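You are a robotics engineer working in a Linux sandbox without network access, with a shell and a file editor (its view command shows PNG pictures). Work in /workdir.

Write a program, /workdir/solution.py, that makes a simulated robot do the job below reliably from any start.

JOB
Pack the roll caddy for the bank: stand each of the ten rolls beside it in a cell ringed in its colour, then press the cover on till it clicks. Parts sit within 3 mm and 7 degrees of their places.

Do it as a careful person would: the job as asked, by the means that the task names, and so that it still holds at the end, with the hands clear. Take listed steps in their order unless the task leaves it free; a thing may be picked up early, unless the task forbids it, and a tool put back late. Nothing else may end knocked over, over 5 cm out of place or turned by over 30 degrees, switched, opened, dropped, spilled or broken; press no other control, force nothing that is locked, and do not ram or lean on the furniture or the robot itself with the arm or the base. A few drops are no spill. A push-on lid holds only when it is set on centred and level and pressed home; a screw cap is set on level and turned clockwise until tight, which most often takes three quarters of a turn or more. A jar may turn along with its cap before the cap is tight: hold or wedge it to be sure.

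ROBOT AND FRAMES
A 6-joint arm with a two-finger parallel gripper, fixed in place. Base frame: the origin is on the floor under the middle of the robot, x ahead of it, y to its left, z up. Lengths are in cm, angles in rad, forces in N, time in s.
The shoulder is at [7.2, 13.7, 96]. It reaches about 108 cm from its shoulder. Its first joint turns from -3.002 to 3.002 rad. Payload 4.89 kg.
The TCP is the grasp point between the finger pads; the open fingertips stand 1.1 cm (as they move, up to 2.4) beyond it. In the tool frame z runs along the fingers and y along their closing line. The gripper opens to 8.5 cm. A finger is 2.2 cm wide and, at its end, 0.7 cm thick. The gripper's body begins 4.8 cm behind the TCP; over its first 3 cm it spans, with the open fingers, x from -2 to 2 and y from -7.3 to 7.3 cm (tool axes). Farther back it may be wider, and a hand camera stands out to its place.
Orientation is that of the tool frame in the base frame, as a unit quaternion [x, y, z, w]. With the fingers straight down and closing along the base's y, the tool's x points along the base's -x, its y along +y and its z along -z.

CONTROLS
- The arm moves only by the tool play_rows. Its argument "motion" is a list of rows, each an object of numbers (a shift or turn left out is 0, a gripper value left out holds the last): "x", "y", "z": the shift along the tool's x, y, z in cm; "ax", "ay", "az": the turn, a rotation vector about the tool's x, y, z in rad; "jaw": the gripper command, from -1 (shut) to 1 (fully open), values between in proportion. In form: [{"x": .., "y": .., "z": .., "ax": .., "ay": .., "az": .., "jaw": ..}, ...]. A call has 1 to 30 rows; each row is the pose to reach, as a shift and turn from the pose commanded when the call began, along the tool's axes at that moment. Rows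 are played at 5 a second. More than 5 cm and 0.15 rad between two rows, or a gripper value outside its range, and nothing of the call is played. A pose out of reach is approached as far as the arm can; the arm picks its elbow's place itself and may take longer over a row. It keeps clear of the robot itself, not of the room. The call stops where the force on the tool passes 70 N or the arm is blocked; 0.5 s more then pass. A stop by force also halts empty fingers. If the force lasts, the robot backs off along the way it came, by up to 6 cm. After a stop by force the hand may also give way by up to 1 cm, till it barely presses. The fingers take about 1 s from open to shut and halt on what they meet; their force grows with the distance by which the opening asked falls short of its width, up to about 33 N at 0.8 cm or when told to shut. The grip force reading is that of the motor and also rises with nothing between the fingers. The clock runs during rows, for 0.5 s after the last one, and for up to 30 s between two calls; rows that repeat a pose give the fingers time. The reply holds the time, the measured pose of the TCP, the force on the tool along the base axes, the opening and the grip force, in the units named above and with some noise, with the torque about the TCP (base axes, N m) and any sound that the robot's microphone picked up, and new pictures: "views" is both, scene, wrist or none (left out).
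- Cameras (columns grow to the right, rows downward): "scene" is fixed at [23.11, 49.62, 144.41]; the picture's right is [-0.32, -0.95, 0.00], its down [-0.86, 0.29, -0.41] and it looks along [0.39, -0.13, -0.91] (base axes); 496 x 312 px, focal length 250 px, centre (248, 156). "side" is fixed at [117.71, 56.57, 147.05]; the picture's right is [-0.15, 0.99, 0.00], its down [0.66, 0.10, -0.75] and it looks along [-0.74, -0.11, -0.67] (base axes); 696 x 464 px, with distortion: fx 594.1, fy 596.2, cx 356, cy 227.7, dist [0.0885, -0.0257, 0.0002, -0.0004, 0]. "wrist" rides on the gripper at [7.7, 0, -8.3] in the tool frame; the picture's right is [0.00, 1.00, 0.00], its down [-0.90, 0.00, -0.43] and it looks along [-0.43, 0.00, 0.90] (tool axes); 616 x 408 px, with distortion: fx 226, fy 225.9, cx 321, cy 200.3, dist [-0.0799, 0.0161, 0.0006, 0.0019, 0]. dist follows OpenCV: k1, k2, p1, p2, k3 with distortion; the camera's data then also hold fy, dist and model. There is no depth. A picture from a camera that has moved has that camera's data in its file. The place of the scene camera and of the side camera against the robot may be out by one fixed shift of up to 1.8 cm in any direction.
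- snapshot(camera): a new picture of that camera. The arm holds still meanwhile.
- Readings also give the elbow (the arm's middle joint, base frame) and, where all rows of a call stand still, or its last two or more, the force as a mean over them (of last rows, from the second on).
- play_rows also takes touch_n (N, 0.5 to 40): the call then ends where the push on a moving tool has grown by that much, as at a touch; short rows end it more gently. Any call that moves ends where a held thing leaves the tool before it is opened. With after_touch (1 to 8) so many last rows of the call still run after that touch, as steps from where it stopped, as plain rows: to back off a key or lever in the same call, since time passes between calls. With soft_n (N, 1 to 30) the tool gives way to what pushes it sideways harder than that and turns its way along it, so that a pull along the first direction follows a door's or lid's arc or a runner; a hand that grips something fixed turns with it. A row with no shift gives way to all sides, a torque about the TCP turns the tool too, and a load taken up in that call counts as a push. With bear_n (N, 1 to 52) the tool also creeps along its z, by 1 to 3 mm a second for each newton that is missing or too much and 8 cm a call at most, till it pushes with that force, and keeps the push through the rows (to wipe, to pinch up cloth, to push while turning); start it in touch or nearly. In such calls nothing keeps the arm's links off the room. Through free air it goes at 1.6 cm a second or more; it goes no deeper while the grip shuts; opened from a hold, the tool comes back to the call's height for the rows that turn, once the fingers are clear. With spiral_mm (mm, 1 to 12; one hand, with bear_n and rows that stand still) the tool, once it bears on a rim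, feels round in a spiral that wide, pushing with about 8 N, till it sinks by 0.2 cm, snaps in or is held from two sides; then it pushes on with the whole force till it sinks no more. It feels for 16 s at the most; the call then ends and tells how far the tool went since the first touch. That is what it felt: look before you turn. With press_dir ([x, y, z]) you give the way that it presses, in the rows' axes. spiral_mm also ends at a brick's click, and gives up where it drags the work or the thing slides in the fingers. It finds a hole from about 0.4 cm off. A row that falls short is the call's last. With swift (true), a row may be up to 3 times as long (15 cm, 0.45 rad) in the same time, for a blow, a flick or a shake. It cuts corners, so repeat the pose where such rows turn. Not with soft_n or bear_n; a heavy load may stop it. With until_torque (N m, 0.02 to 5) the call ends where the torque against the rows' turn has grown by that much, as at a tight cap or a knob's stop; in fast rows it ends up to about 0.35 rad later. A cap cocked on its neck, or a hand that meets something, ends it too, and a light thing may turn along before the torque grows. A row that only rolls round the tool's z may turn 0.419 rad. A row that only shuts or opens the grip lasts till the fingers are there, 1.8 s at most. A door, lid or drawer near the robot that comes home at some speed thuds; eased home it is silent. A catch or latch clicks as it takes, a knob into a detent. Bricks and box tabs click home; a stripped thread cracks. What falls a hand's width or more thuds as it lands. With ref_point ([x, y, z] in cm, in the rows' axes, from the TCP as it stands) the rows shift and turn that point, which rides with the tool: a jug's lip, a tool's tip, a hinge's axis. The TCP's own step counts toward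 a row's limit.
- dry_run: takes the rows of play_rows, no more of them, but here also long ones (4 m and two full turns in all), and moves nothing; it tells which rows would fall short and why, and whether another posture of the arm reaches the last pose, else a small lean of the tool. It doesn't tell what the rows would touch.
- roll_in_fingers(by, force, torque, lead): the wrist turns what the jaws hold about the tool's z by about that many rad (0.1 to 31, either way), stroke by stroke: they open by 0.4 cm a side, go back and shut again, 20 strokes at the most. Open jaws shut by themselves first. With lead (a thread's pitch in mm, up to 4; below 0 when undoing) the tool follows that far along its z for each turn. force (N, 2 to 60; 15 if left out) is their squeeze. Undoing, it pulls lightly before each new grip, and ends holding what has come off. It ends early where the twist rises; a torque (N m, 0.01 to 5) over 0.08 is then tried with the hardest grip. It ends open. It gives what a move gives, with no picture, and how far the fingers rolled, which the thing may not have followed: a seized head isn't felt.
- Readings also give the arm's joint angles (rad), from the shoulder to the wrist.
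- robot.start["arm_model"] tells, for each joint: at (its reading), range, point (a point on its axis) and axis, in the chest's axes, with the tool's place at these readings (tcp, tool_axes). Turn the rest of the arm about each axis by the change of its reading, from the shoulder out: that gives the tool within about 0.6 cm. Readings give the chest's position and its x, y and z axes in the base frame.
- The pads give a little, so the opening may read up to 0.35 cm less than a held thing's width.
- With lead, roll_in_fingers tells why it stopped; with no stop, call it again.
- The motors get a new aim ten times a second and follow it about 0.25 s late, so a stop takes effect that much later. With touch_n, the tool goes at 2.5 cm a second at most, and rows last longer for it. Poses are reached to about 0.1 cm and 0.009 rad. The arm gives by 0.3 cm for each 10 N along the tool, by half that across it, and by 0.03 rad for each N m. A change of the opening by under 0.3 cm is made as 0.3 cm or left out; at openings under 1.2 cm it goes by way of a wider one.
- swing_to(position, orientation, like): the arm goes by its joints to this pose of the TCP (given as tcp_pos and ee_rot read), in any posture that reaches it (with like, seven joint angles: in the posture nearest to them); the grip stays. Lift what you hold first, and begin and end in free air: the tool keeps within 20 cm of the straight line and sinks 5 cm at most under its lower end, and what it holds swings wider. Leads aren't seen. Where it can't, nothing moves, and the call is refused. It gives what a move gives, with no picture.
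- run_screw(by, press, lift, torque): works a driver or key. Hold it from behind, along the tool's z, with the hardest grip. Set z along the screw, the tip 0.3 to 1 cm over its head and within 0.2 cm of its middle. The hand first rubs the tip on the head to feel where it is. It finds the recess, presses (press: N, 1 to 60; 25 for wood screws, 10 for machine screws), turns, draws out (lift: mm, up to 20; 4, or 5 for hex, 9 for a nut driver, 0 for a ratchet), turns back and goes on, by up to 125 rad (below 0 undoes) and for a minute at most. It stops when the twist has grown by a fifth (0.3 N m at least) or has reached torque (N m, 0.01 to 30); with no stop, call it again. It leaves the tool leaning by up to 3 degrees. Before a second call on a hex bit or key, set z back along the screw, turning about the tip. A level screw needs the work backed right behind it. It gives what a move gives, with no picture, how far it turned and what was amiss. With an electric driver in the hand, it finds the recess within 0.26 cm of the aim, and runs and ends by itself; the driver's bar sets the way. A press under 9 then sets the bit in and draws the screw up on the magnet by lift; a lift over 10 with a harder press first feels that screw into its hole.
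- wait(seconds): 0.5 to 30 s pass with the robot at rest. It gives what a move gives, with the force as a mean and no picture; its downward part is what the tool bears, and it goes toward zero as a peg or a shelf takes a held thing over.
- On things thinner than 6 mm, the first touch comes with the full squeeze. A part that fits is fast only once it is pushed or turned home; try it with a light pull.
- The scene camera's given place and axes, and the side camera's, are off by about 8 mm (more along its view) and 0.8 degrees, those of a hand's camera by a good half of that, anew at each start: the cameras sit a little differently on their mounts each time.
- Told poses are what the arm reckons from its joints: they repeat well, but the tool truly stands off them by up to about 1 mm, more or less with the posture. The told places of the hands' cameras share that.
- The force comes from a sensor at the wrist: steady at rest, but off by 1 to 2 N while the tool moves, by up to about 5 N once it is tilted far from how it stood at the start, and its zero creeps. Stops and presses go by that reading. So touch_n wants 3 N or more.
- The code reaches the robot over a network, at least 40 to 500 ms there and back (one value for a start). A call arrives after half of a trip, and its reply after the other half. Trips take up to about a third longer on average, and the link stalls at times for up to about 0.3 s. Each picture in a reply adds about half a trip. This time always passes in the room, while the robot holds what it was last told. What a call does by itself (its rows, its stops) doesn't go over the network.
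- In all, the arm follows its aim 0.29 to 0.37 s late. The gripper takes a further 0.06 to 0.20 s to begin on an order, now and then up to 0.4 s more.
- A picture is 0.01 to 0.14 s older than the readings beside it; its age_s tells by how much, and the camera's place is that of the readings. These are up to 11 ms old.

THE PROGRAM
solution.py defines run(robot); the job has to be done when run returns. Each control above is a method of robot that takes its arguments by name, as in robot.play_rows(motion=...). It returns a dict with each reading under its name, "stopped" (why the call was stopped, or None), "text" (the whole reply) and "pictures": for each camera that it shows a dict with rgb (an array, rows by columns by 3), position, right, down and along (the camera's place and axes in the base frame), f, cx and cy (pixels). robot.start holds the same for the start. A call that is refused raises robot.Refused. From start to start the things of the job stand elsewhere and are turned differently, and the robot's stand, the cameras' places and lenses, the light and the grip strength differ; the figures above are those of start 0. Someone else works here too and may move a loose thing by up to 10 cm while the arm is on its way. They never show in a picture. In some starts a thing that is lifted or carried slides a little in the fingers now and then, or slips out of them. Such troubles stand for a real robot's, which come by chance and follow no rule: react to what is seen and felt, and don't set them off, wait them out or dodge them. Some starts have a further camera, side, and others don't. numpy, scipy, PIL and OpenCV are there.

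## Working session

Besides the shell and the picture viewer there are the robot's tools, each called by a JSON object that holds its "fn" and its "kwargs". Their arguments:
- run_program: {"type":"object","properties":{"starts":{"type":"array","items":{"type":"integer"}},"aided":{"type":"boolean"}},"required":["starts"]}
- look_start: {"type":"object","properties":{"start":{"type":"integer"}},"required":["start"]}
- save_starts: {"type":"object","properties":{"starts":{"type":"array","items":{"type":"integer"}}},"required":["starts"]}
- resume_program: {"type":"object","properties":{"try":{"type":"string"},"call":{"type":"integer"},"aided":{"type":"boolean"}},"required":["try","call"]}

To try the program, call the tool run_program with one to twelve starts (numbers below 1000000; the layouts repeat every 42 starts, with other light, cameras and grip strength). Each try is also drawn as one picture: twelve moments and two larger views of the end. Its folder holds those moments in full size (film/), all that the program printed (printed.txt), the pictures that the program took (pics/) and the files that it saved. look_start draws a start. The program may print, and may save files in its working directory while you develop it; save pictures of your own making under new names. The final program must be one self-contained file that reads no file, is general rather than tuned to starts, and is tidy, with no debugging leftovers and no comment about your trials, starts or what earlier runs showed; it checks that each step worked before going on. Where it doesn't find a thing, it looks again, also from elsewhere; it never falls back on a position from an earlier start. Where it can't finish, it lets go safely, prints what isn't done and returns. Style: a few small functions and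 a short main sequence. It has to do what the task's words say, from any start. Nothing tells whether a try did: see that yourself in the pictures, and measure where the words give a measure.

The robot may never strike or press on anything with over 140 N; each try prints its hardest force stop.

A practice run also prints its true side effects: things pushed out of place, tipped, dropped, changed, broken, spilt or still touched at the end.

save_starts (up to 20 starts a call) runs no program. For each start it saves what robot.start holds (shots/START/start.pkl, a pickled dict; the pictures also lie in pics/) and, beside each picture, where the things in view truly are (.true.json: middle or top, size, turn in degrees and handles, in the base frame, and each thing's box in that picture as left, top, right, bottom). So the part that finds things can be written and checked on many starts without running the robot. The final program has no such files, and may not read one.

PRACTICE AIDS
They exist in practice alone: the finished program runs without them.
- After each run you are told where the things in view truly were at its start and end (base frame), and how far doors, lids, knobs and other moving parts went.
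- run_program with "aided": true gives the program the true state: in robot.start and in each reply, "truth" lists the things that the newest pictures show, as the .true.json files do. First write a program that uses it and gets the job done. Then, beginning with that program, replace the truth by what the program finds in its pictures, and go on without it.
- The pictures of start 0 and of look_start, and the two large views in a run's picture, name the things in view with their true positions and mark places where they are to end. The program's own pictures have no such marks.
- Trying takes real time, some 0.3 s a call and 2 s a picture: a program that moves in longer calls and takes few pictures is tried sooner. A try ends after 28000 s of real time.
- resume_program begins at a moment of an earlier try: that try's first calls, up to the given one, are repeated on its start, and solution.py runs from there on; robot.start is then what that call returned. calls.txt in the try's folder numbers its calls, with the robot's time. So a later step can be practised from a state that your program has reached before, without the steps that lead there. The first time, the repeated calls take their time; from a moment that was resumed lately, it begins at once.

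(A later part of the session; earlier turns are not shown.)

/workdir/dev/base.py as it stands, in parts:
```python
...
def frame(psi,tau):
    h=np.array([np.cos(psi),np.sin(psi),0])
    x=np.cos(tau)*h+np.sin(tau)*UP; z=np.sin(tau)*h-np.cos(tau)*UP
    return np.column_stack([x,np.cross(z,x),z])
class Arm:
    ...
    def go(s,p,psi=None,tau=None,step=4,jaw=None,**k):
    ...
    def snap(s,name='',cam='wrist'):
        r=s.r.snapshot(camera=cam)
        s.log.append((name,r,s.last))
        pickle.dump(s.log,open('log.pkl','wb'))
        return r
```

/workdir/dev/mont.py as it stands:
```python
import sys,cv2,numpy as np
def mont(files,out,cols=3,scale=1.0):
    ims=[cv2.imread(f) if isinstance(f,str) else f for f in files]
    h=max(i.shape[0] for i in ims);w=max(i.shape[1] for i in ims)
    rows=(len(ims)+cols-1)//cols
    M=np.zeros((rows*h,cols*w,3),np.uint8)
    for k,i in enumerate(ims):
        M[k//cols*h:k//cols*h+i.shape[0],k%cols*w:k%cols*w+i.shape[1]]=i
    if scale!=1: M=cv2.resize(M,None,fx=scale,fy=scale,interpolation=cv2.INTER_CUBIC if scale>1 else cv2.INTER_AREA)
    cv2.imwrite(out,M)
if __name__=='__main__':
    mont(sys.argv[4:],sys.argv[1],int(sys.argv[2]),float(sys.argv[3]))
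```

View /tmp/a.png

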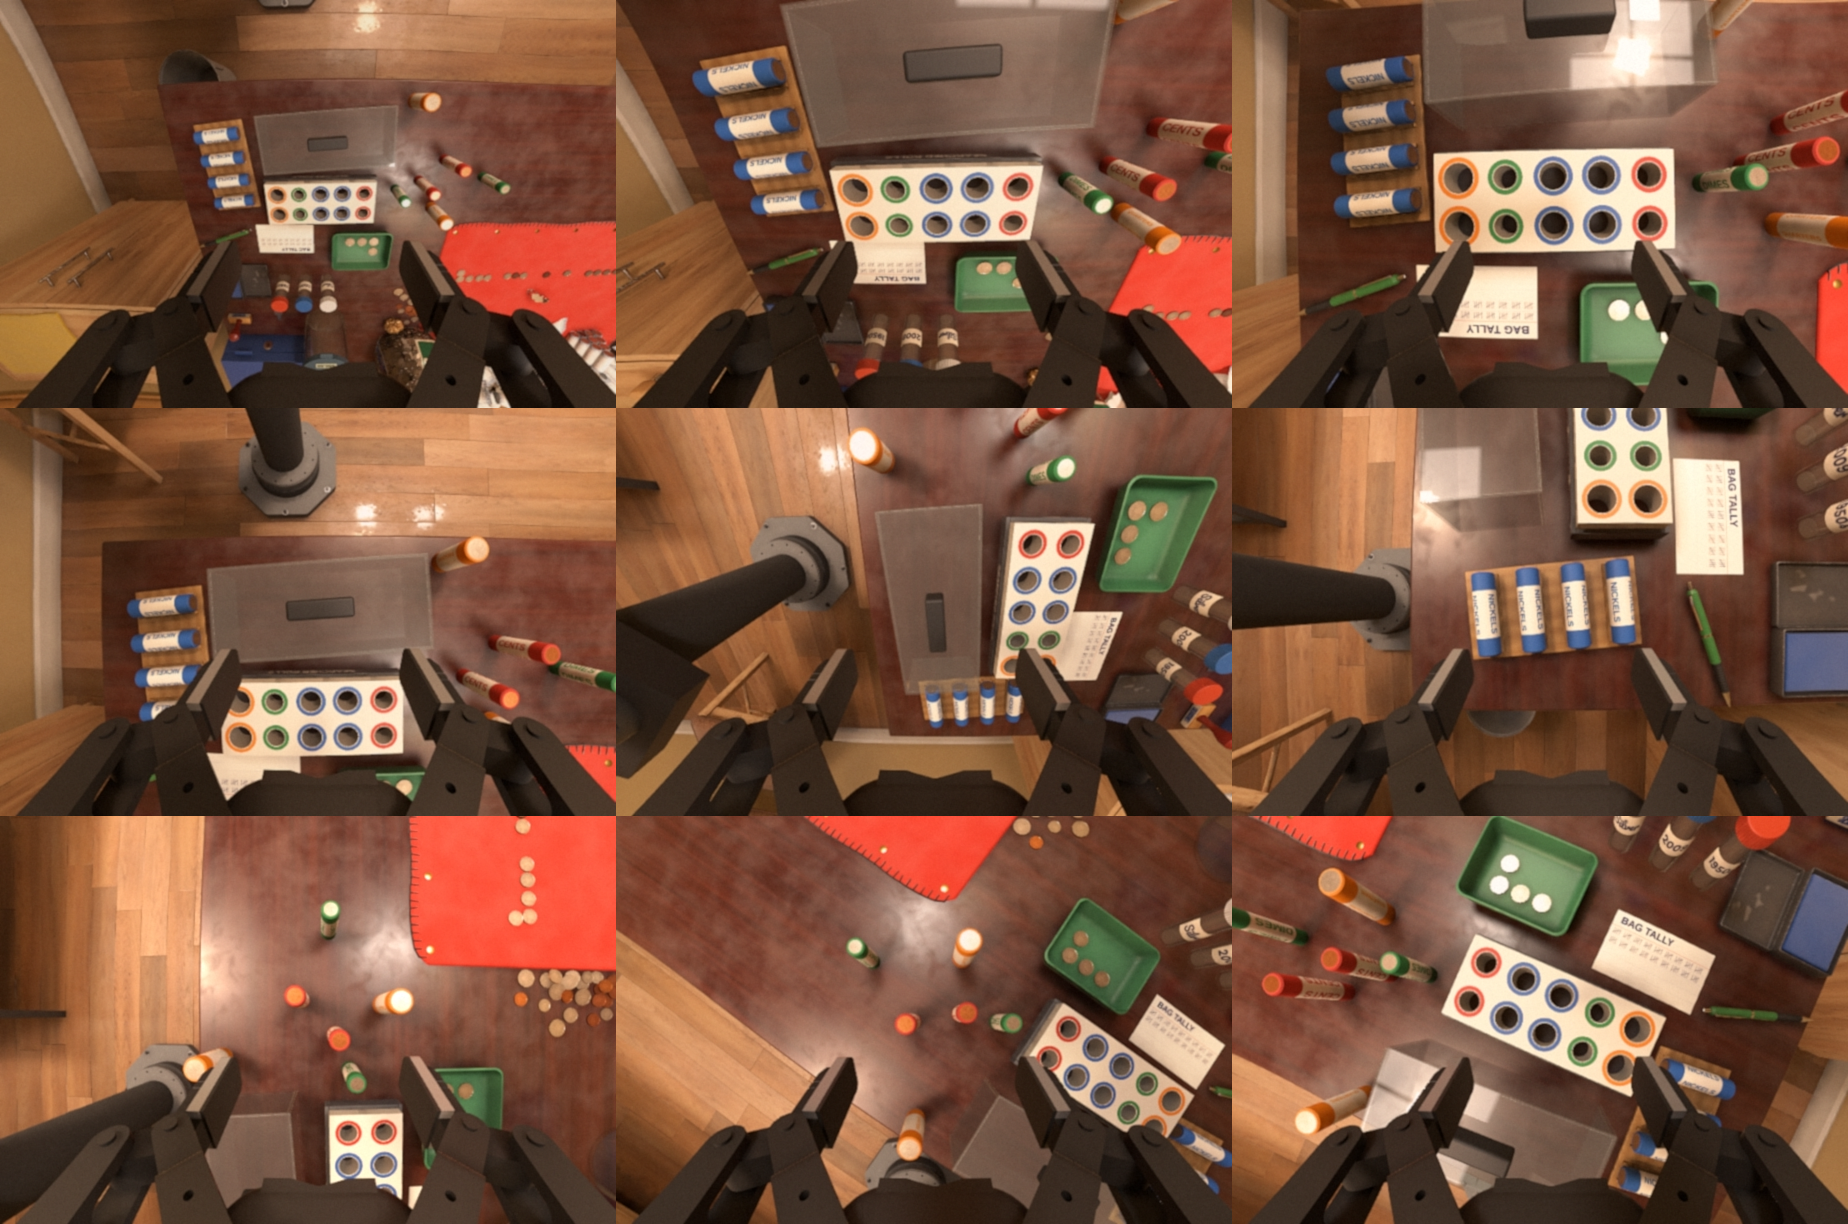

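View /tmp/b.png

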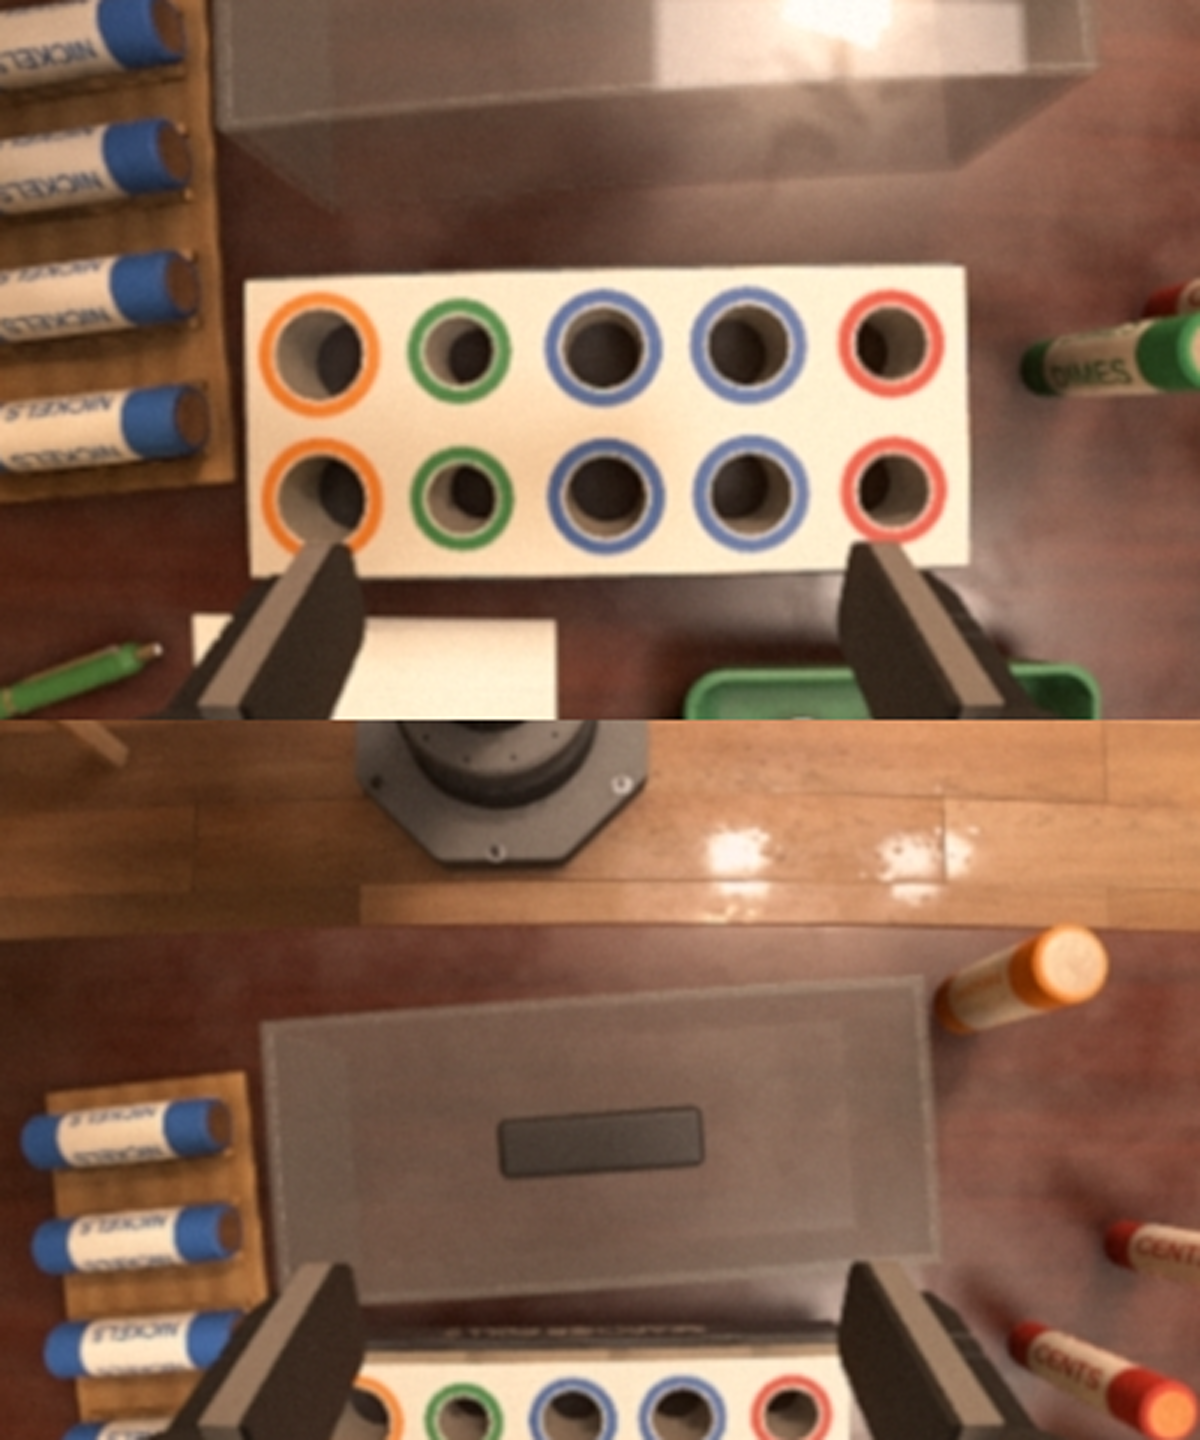

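View /workdir/runs/005_start1/film.png

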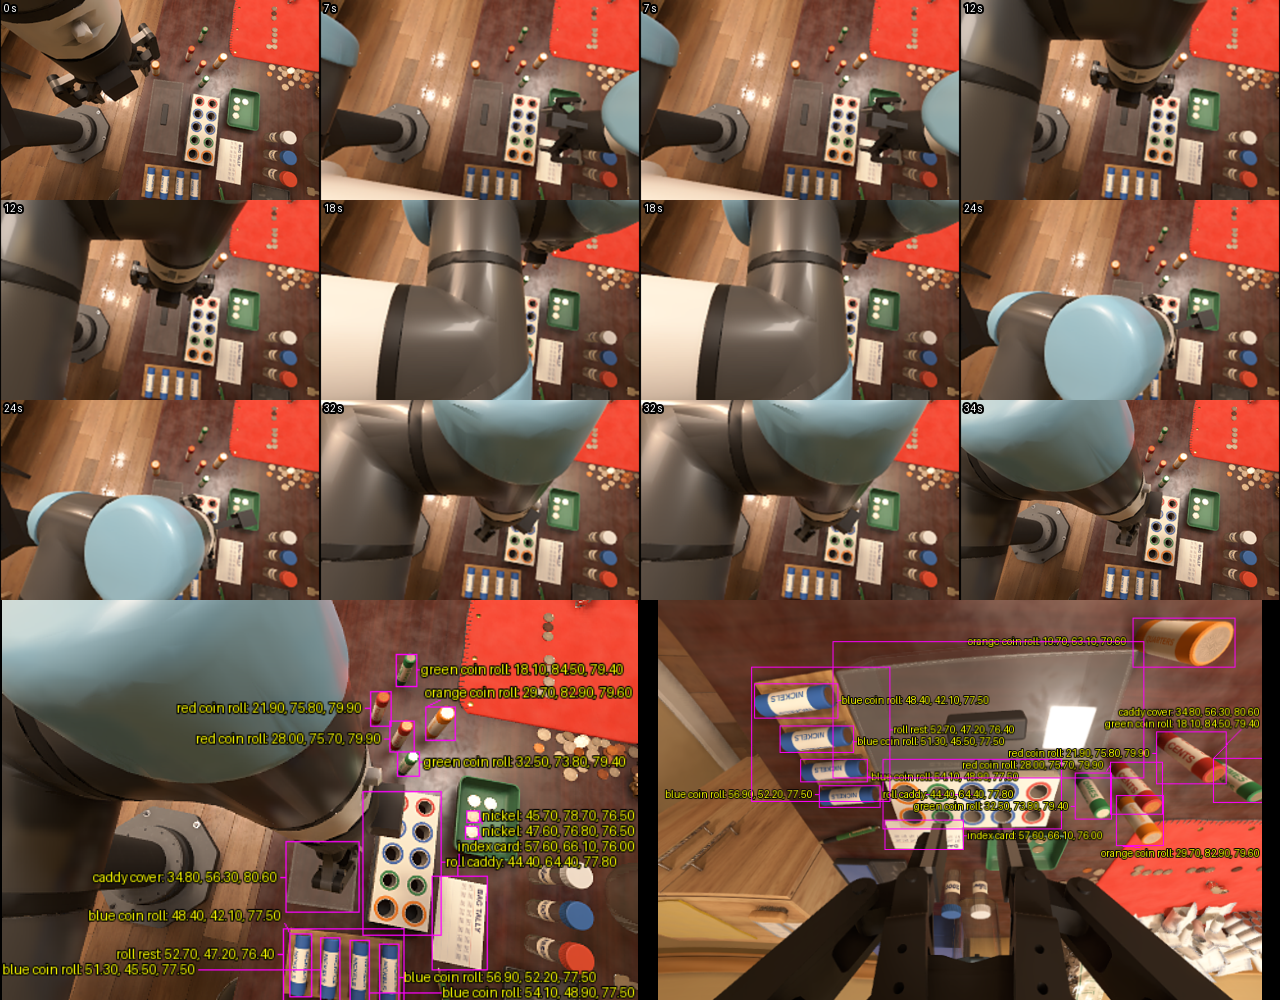

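```bash
cd /workdir; python3 - <<'E'
import pickle,cv2,sys,numpy as np
sys.path.insert(0,'dev')
from mont import mont
L=pickle.load(open('runs/005_start1/log.pkl','rb'))
for t in L[2][1]['truth']:
    if 'coin roll' not in t['name'] and t['name']!='nickel': print(t)
ims=[list(r['pictures'].values())[0]['rgb'][...,::-1] for n,r,l in L]
z=lambda im,s:cv2.resize(np.ascontiguousarray(im),None,fx=s,fy=s,interpolation=cv2.INTER_CUBIC)
s=cv2.imread('shots/2/pics/000_side.png')
mont([z(ims[11][60:240,200:440],4),z(s[220:400,290:530],4),z(ims[9][228:408,200:440],4),z(ims[10][0:360,150:630],2)],'/tmp/b.png',2)
E
```

```text
{'name': 'roll caddy', 'centre': [44.4, 64.4, 77.8], 'size': [21.8, 9.6, 3.6], 'yaw': -44.0, 'tilt': 0, 'foot_top_z': [76.0, 79.6]}
{'name': 'caddy cover', 'centre': [34.8, 56.3, 80.6], 'size': [21.6, 9.4, 9.2], 'yaw': -41.0, 'tilt': 0, 'foot_top_z': [76.0, 85.2]}
{'name': 'index card', 'centre': [57.6, 66.1, 76.0], 'size': [12.7, 7.6, 0.0], 'yaw': -45.0, 'tilt': 0, 'foot_top_z': [76.0, 76.0]}
{'name': 'coin tray', 'centre': [47.0, 79.6, 77.3], 'size': [13.0, 10.0, 2.6], 'yaw': -45.0, 'tilt': 0, 'foot_top_z': [76.0, 78.6]}
```

View /tmp/b.png

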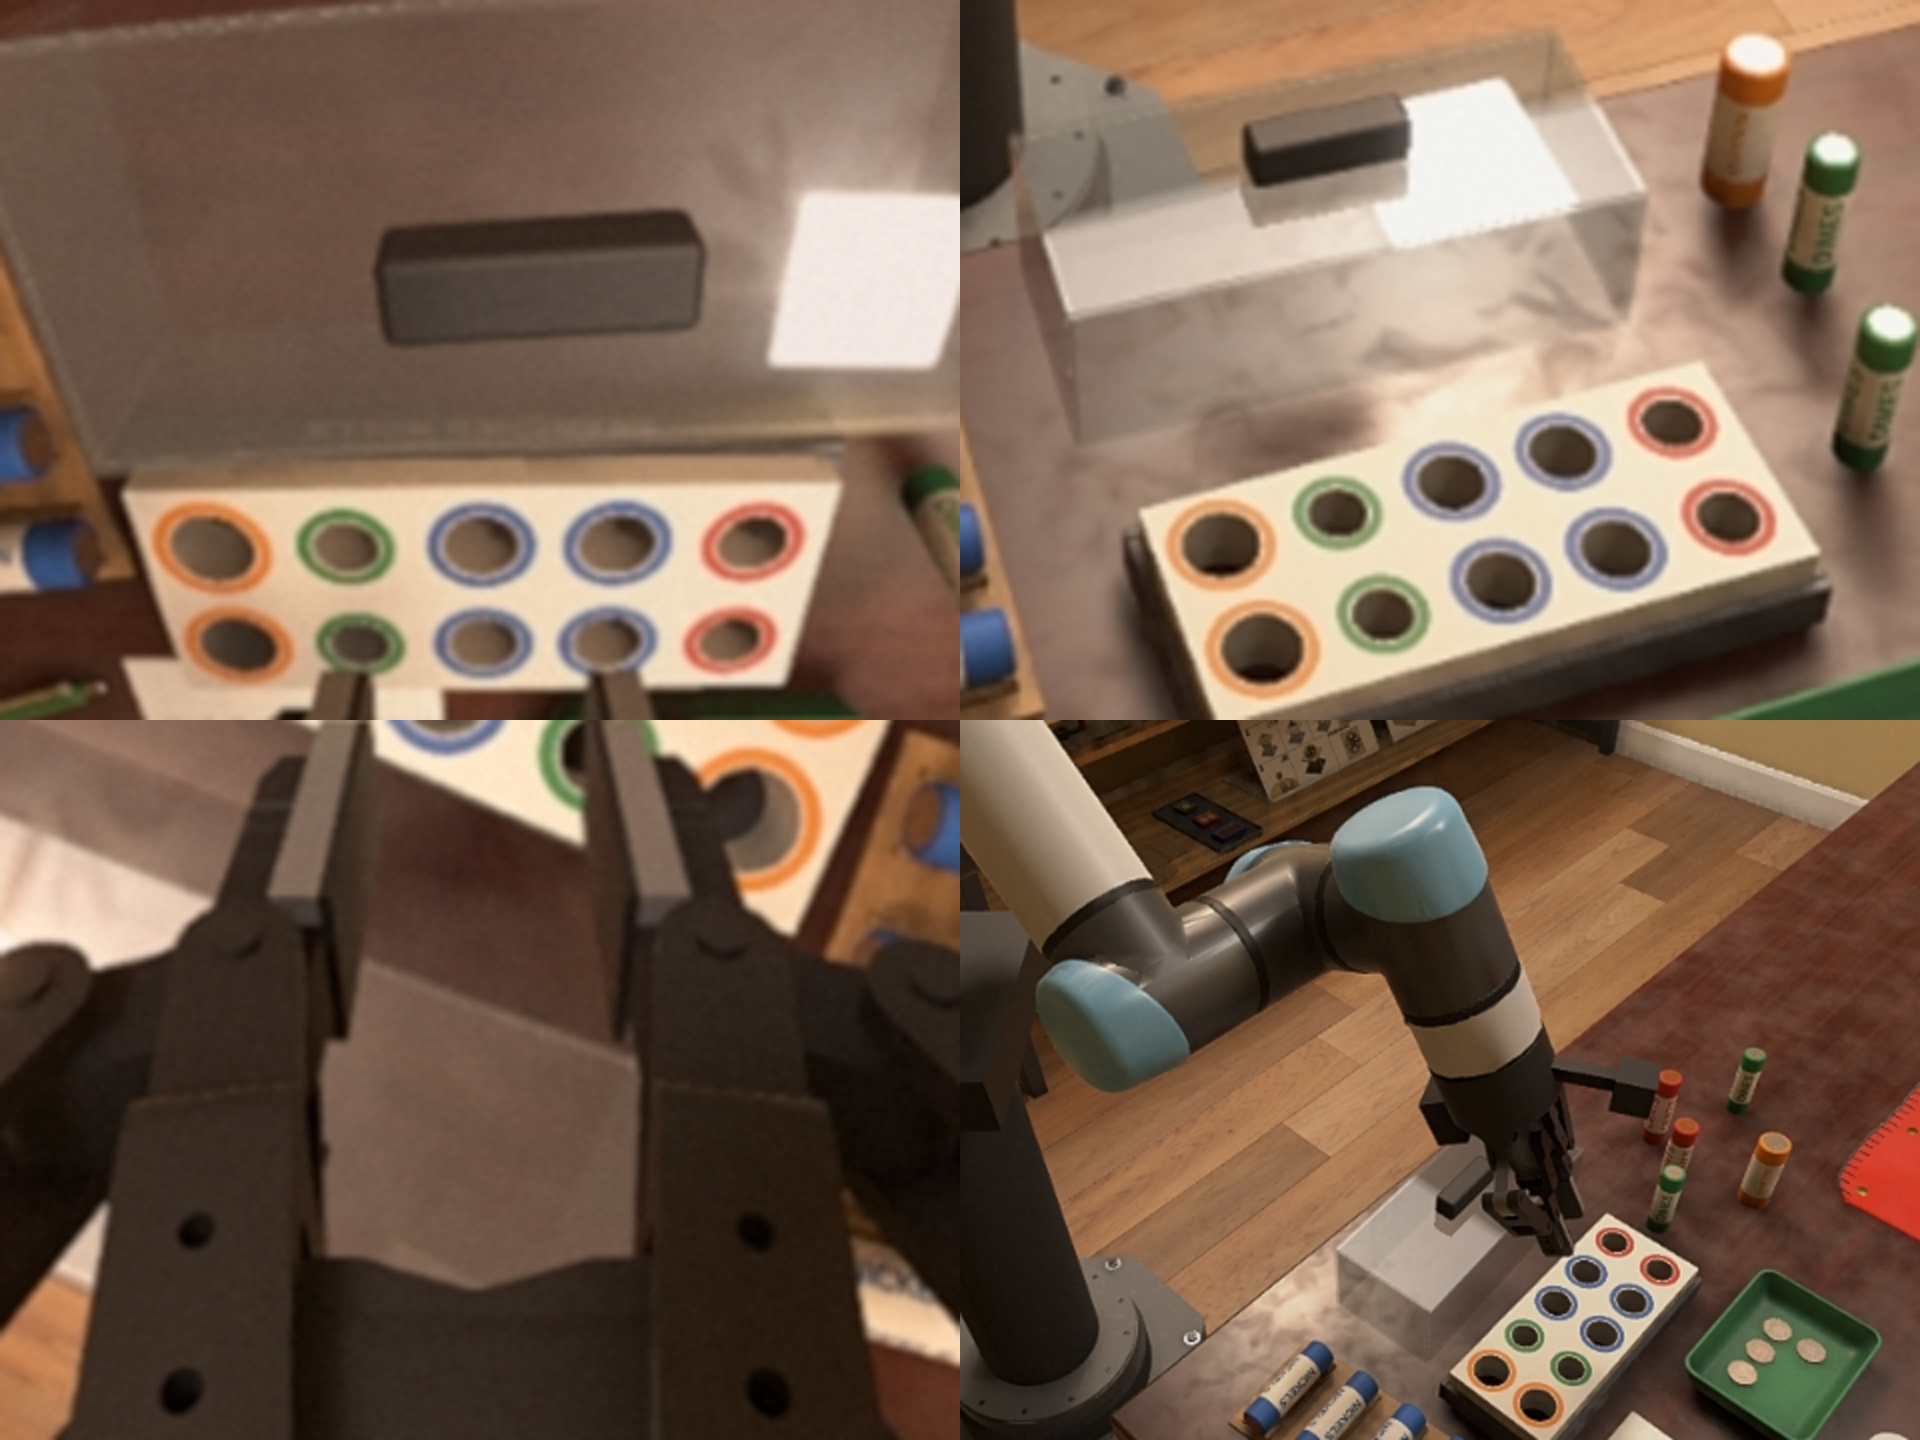

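```bash
cd /workdir; cat dev/base.py > solution.py; cat >> solution.py <<'E'
def run(robot):
    T=robot.start['truth']
    g=lambda n:[t for t in T if t['name']==n]
    c=np.array(g('roll caddy')[0]['centre'])
    a=Arm(robot); rad=np.radians
    a.log.append(('start',robot.start,robot.start))
    u=np.array([1,-1,0])/2**.5; v=np.array([1,1,0])/2**.5
    def view(target,dist,psi,tau,name):
        R=frame(rad(psi),rad(tau)); along=R@np.array([-.43,0,.903])
        p=target-along*dist-R@np.array([7.7,0,-8.3])
        a.go(p,rad(psi),rad(tau)); r=a.snap(name); return r
    view(c,45,225,0,'far')
    view(c,28,225,-15,'low')
    view(c-v*4,26,290,10,'cal1')
    view(c+u*18-v*8,24,170,10,'blue')
    view(c-v*13,24,140,20,'cover')
    view(c,23,85,25,'top')
    view(c-u*20-v*6,28,95,25,'stand')
    view(c-u*24-v*6,34,230,-10,'stand2')
    view(c-u*20-v*6,30,170,0,'stand3')
E
```

```text
(no output)
```

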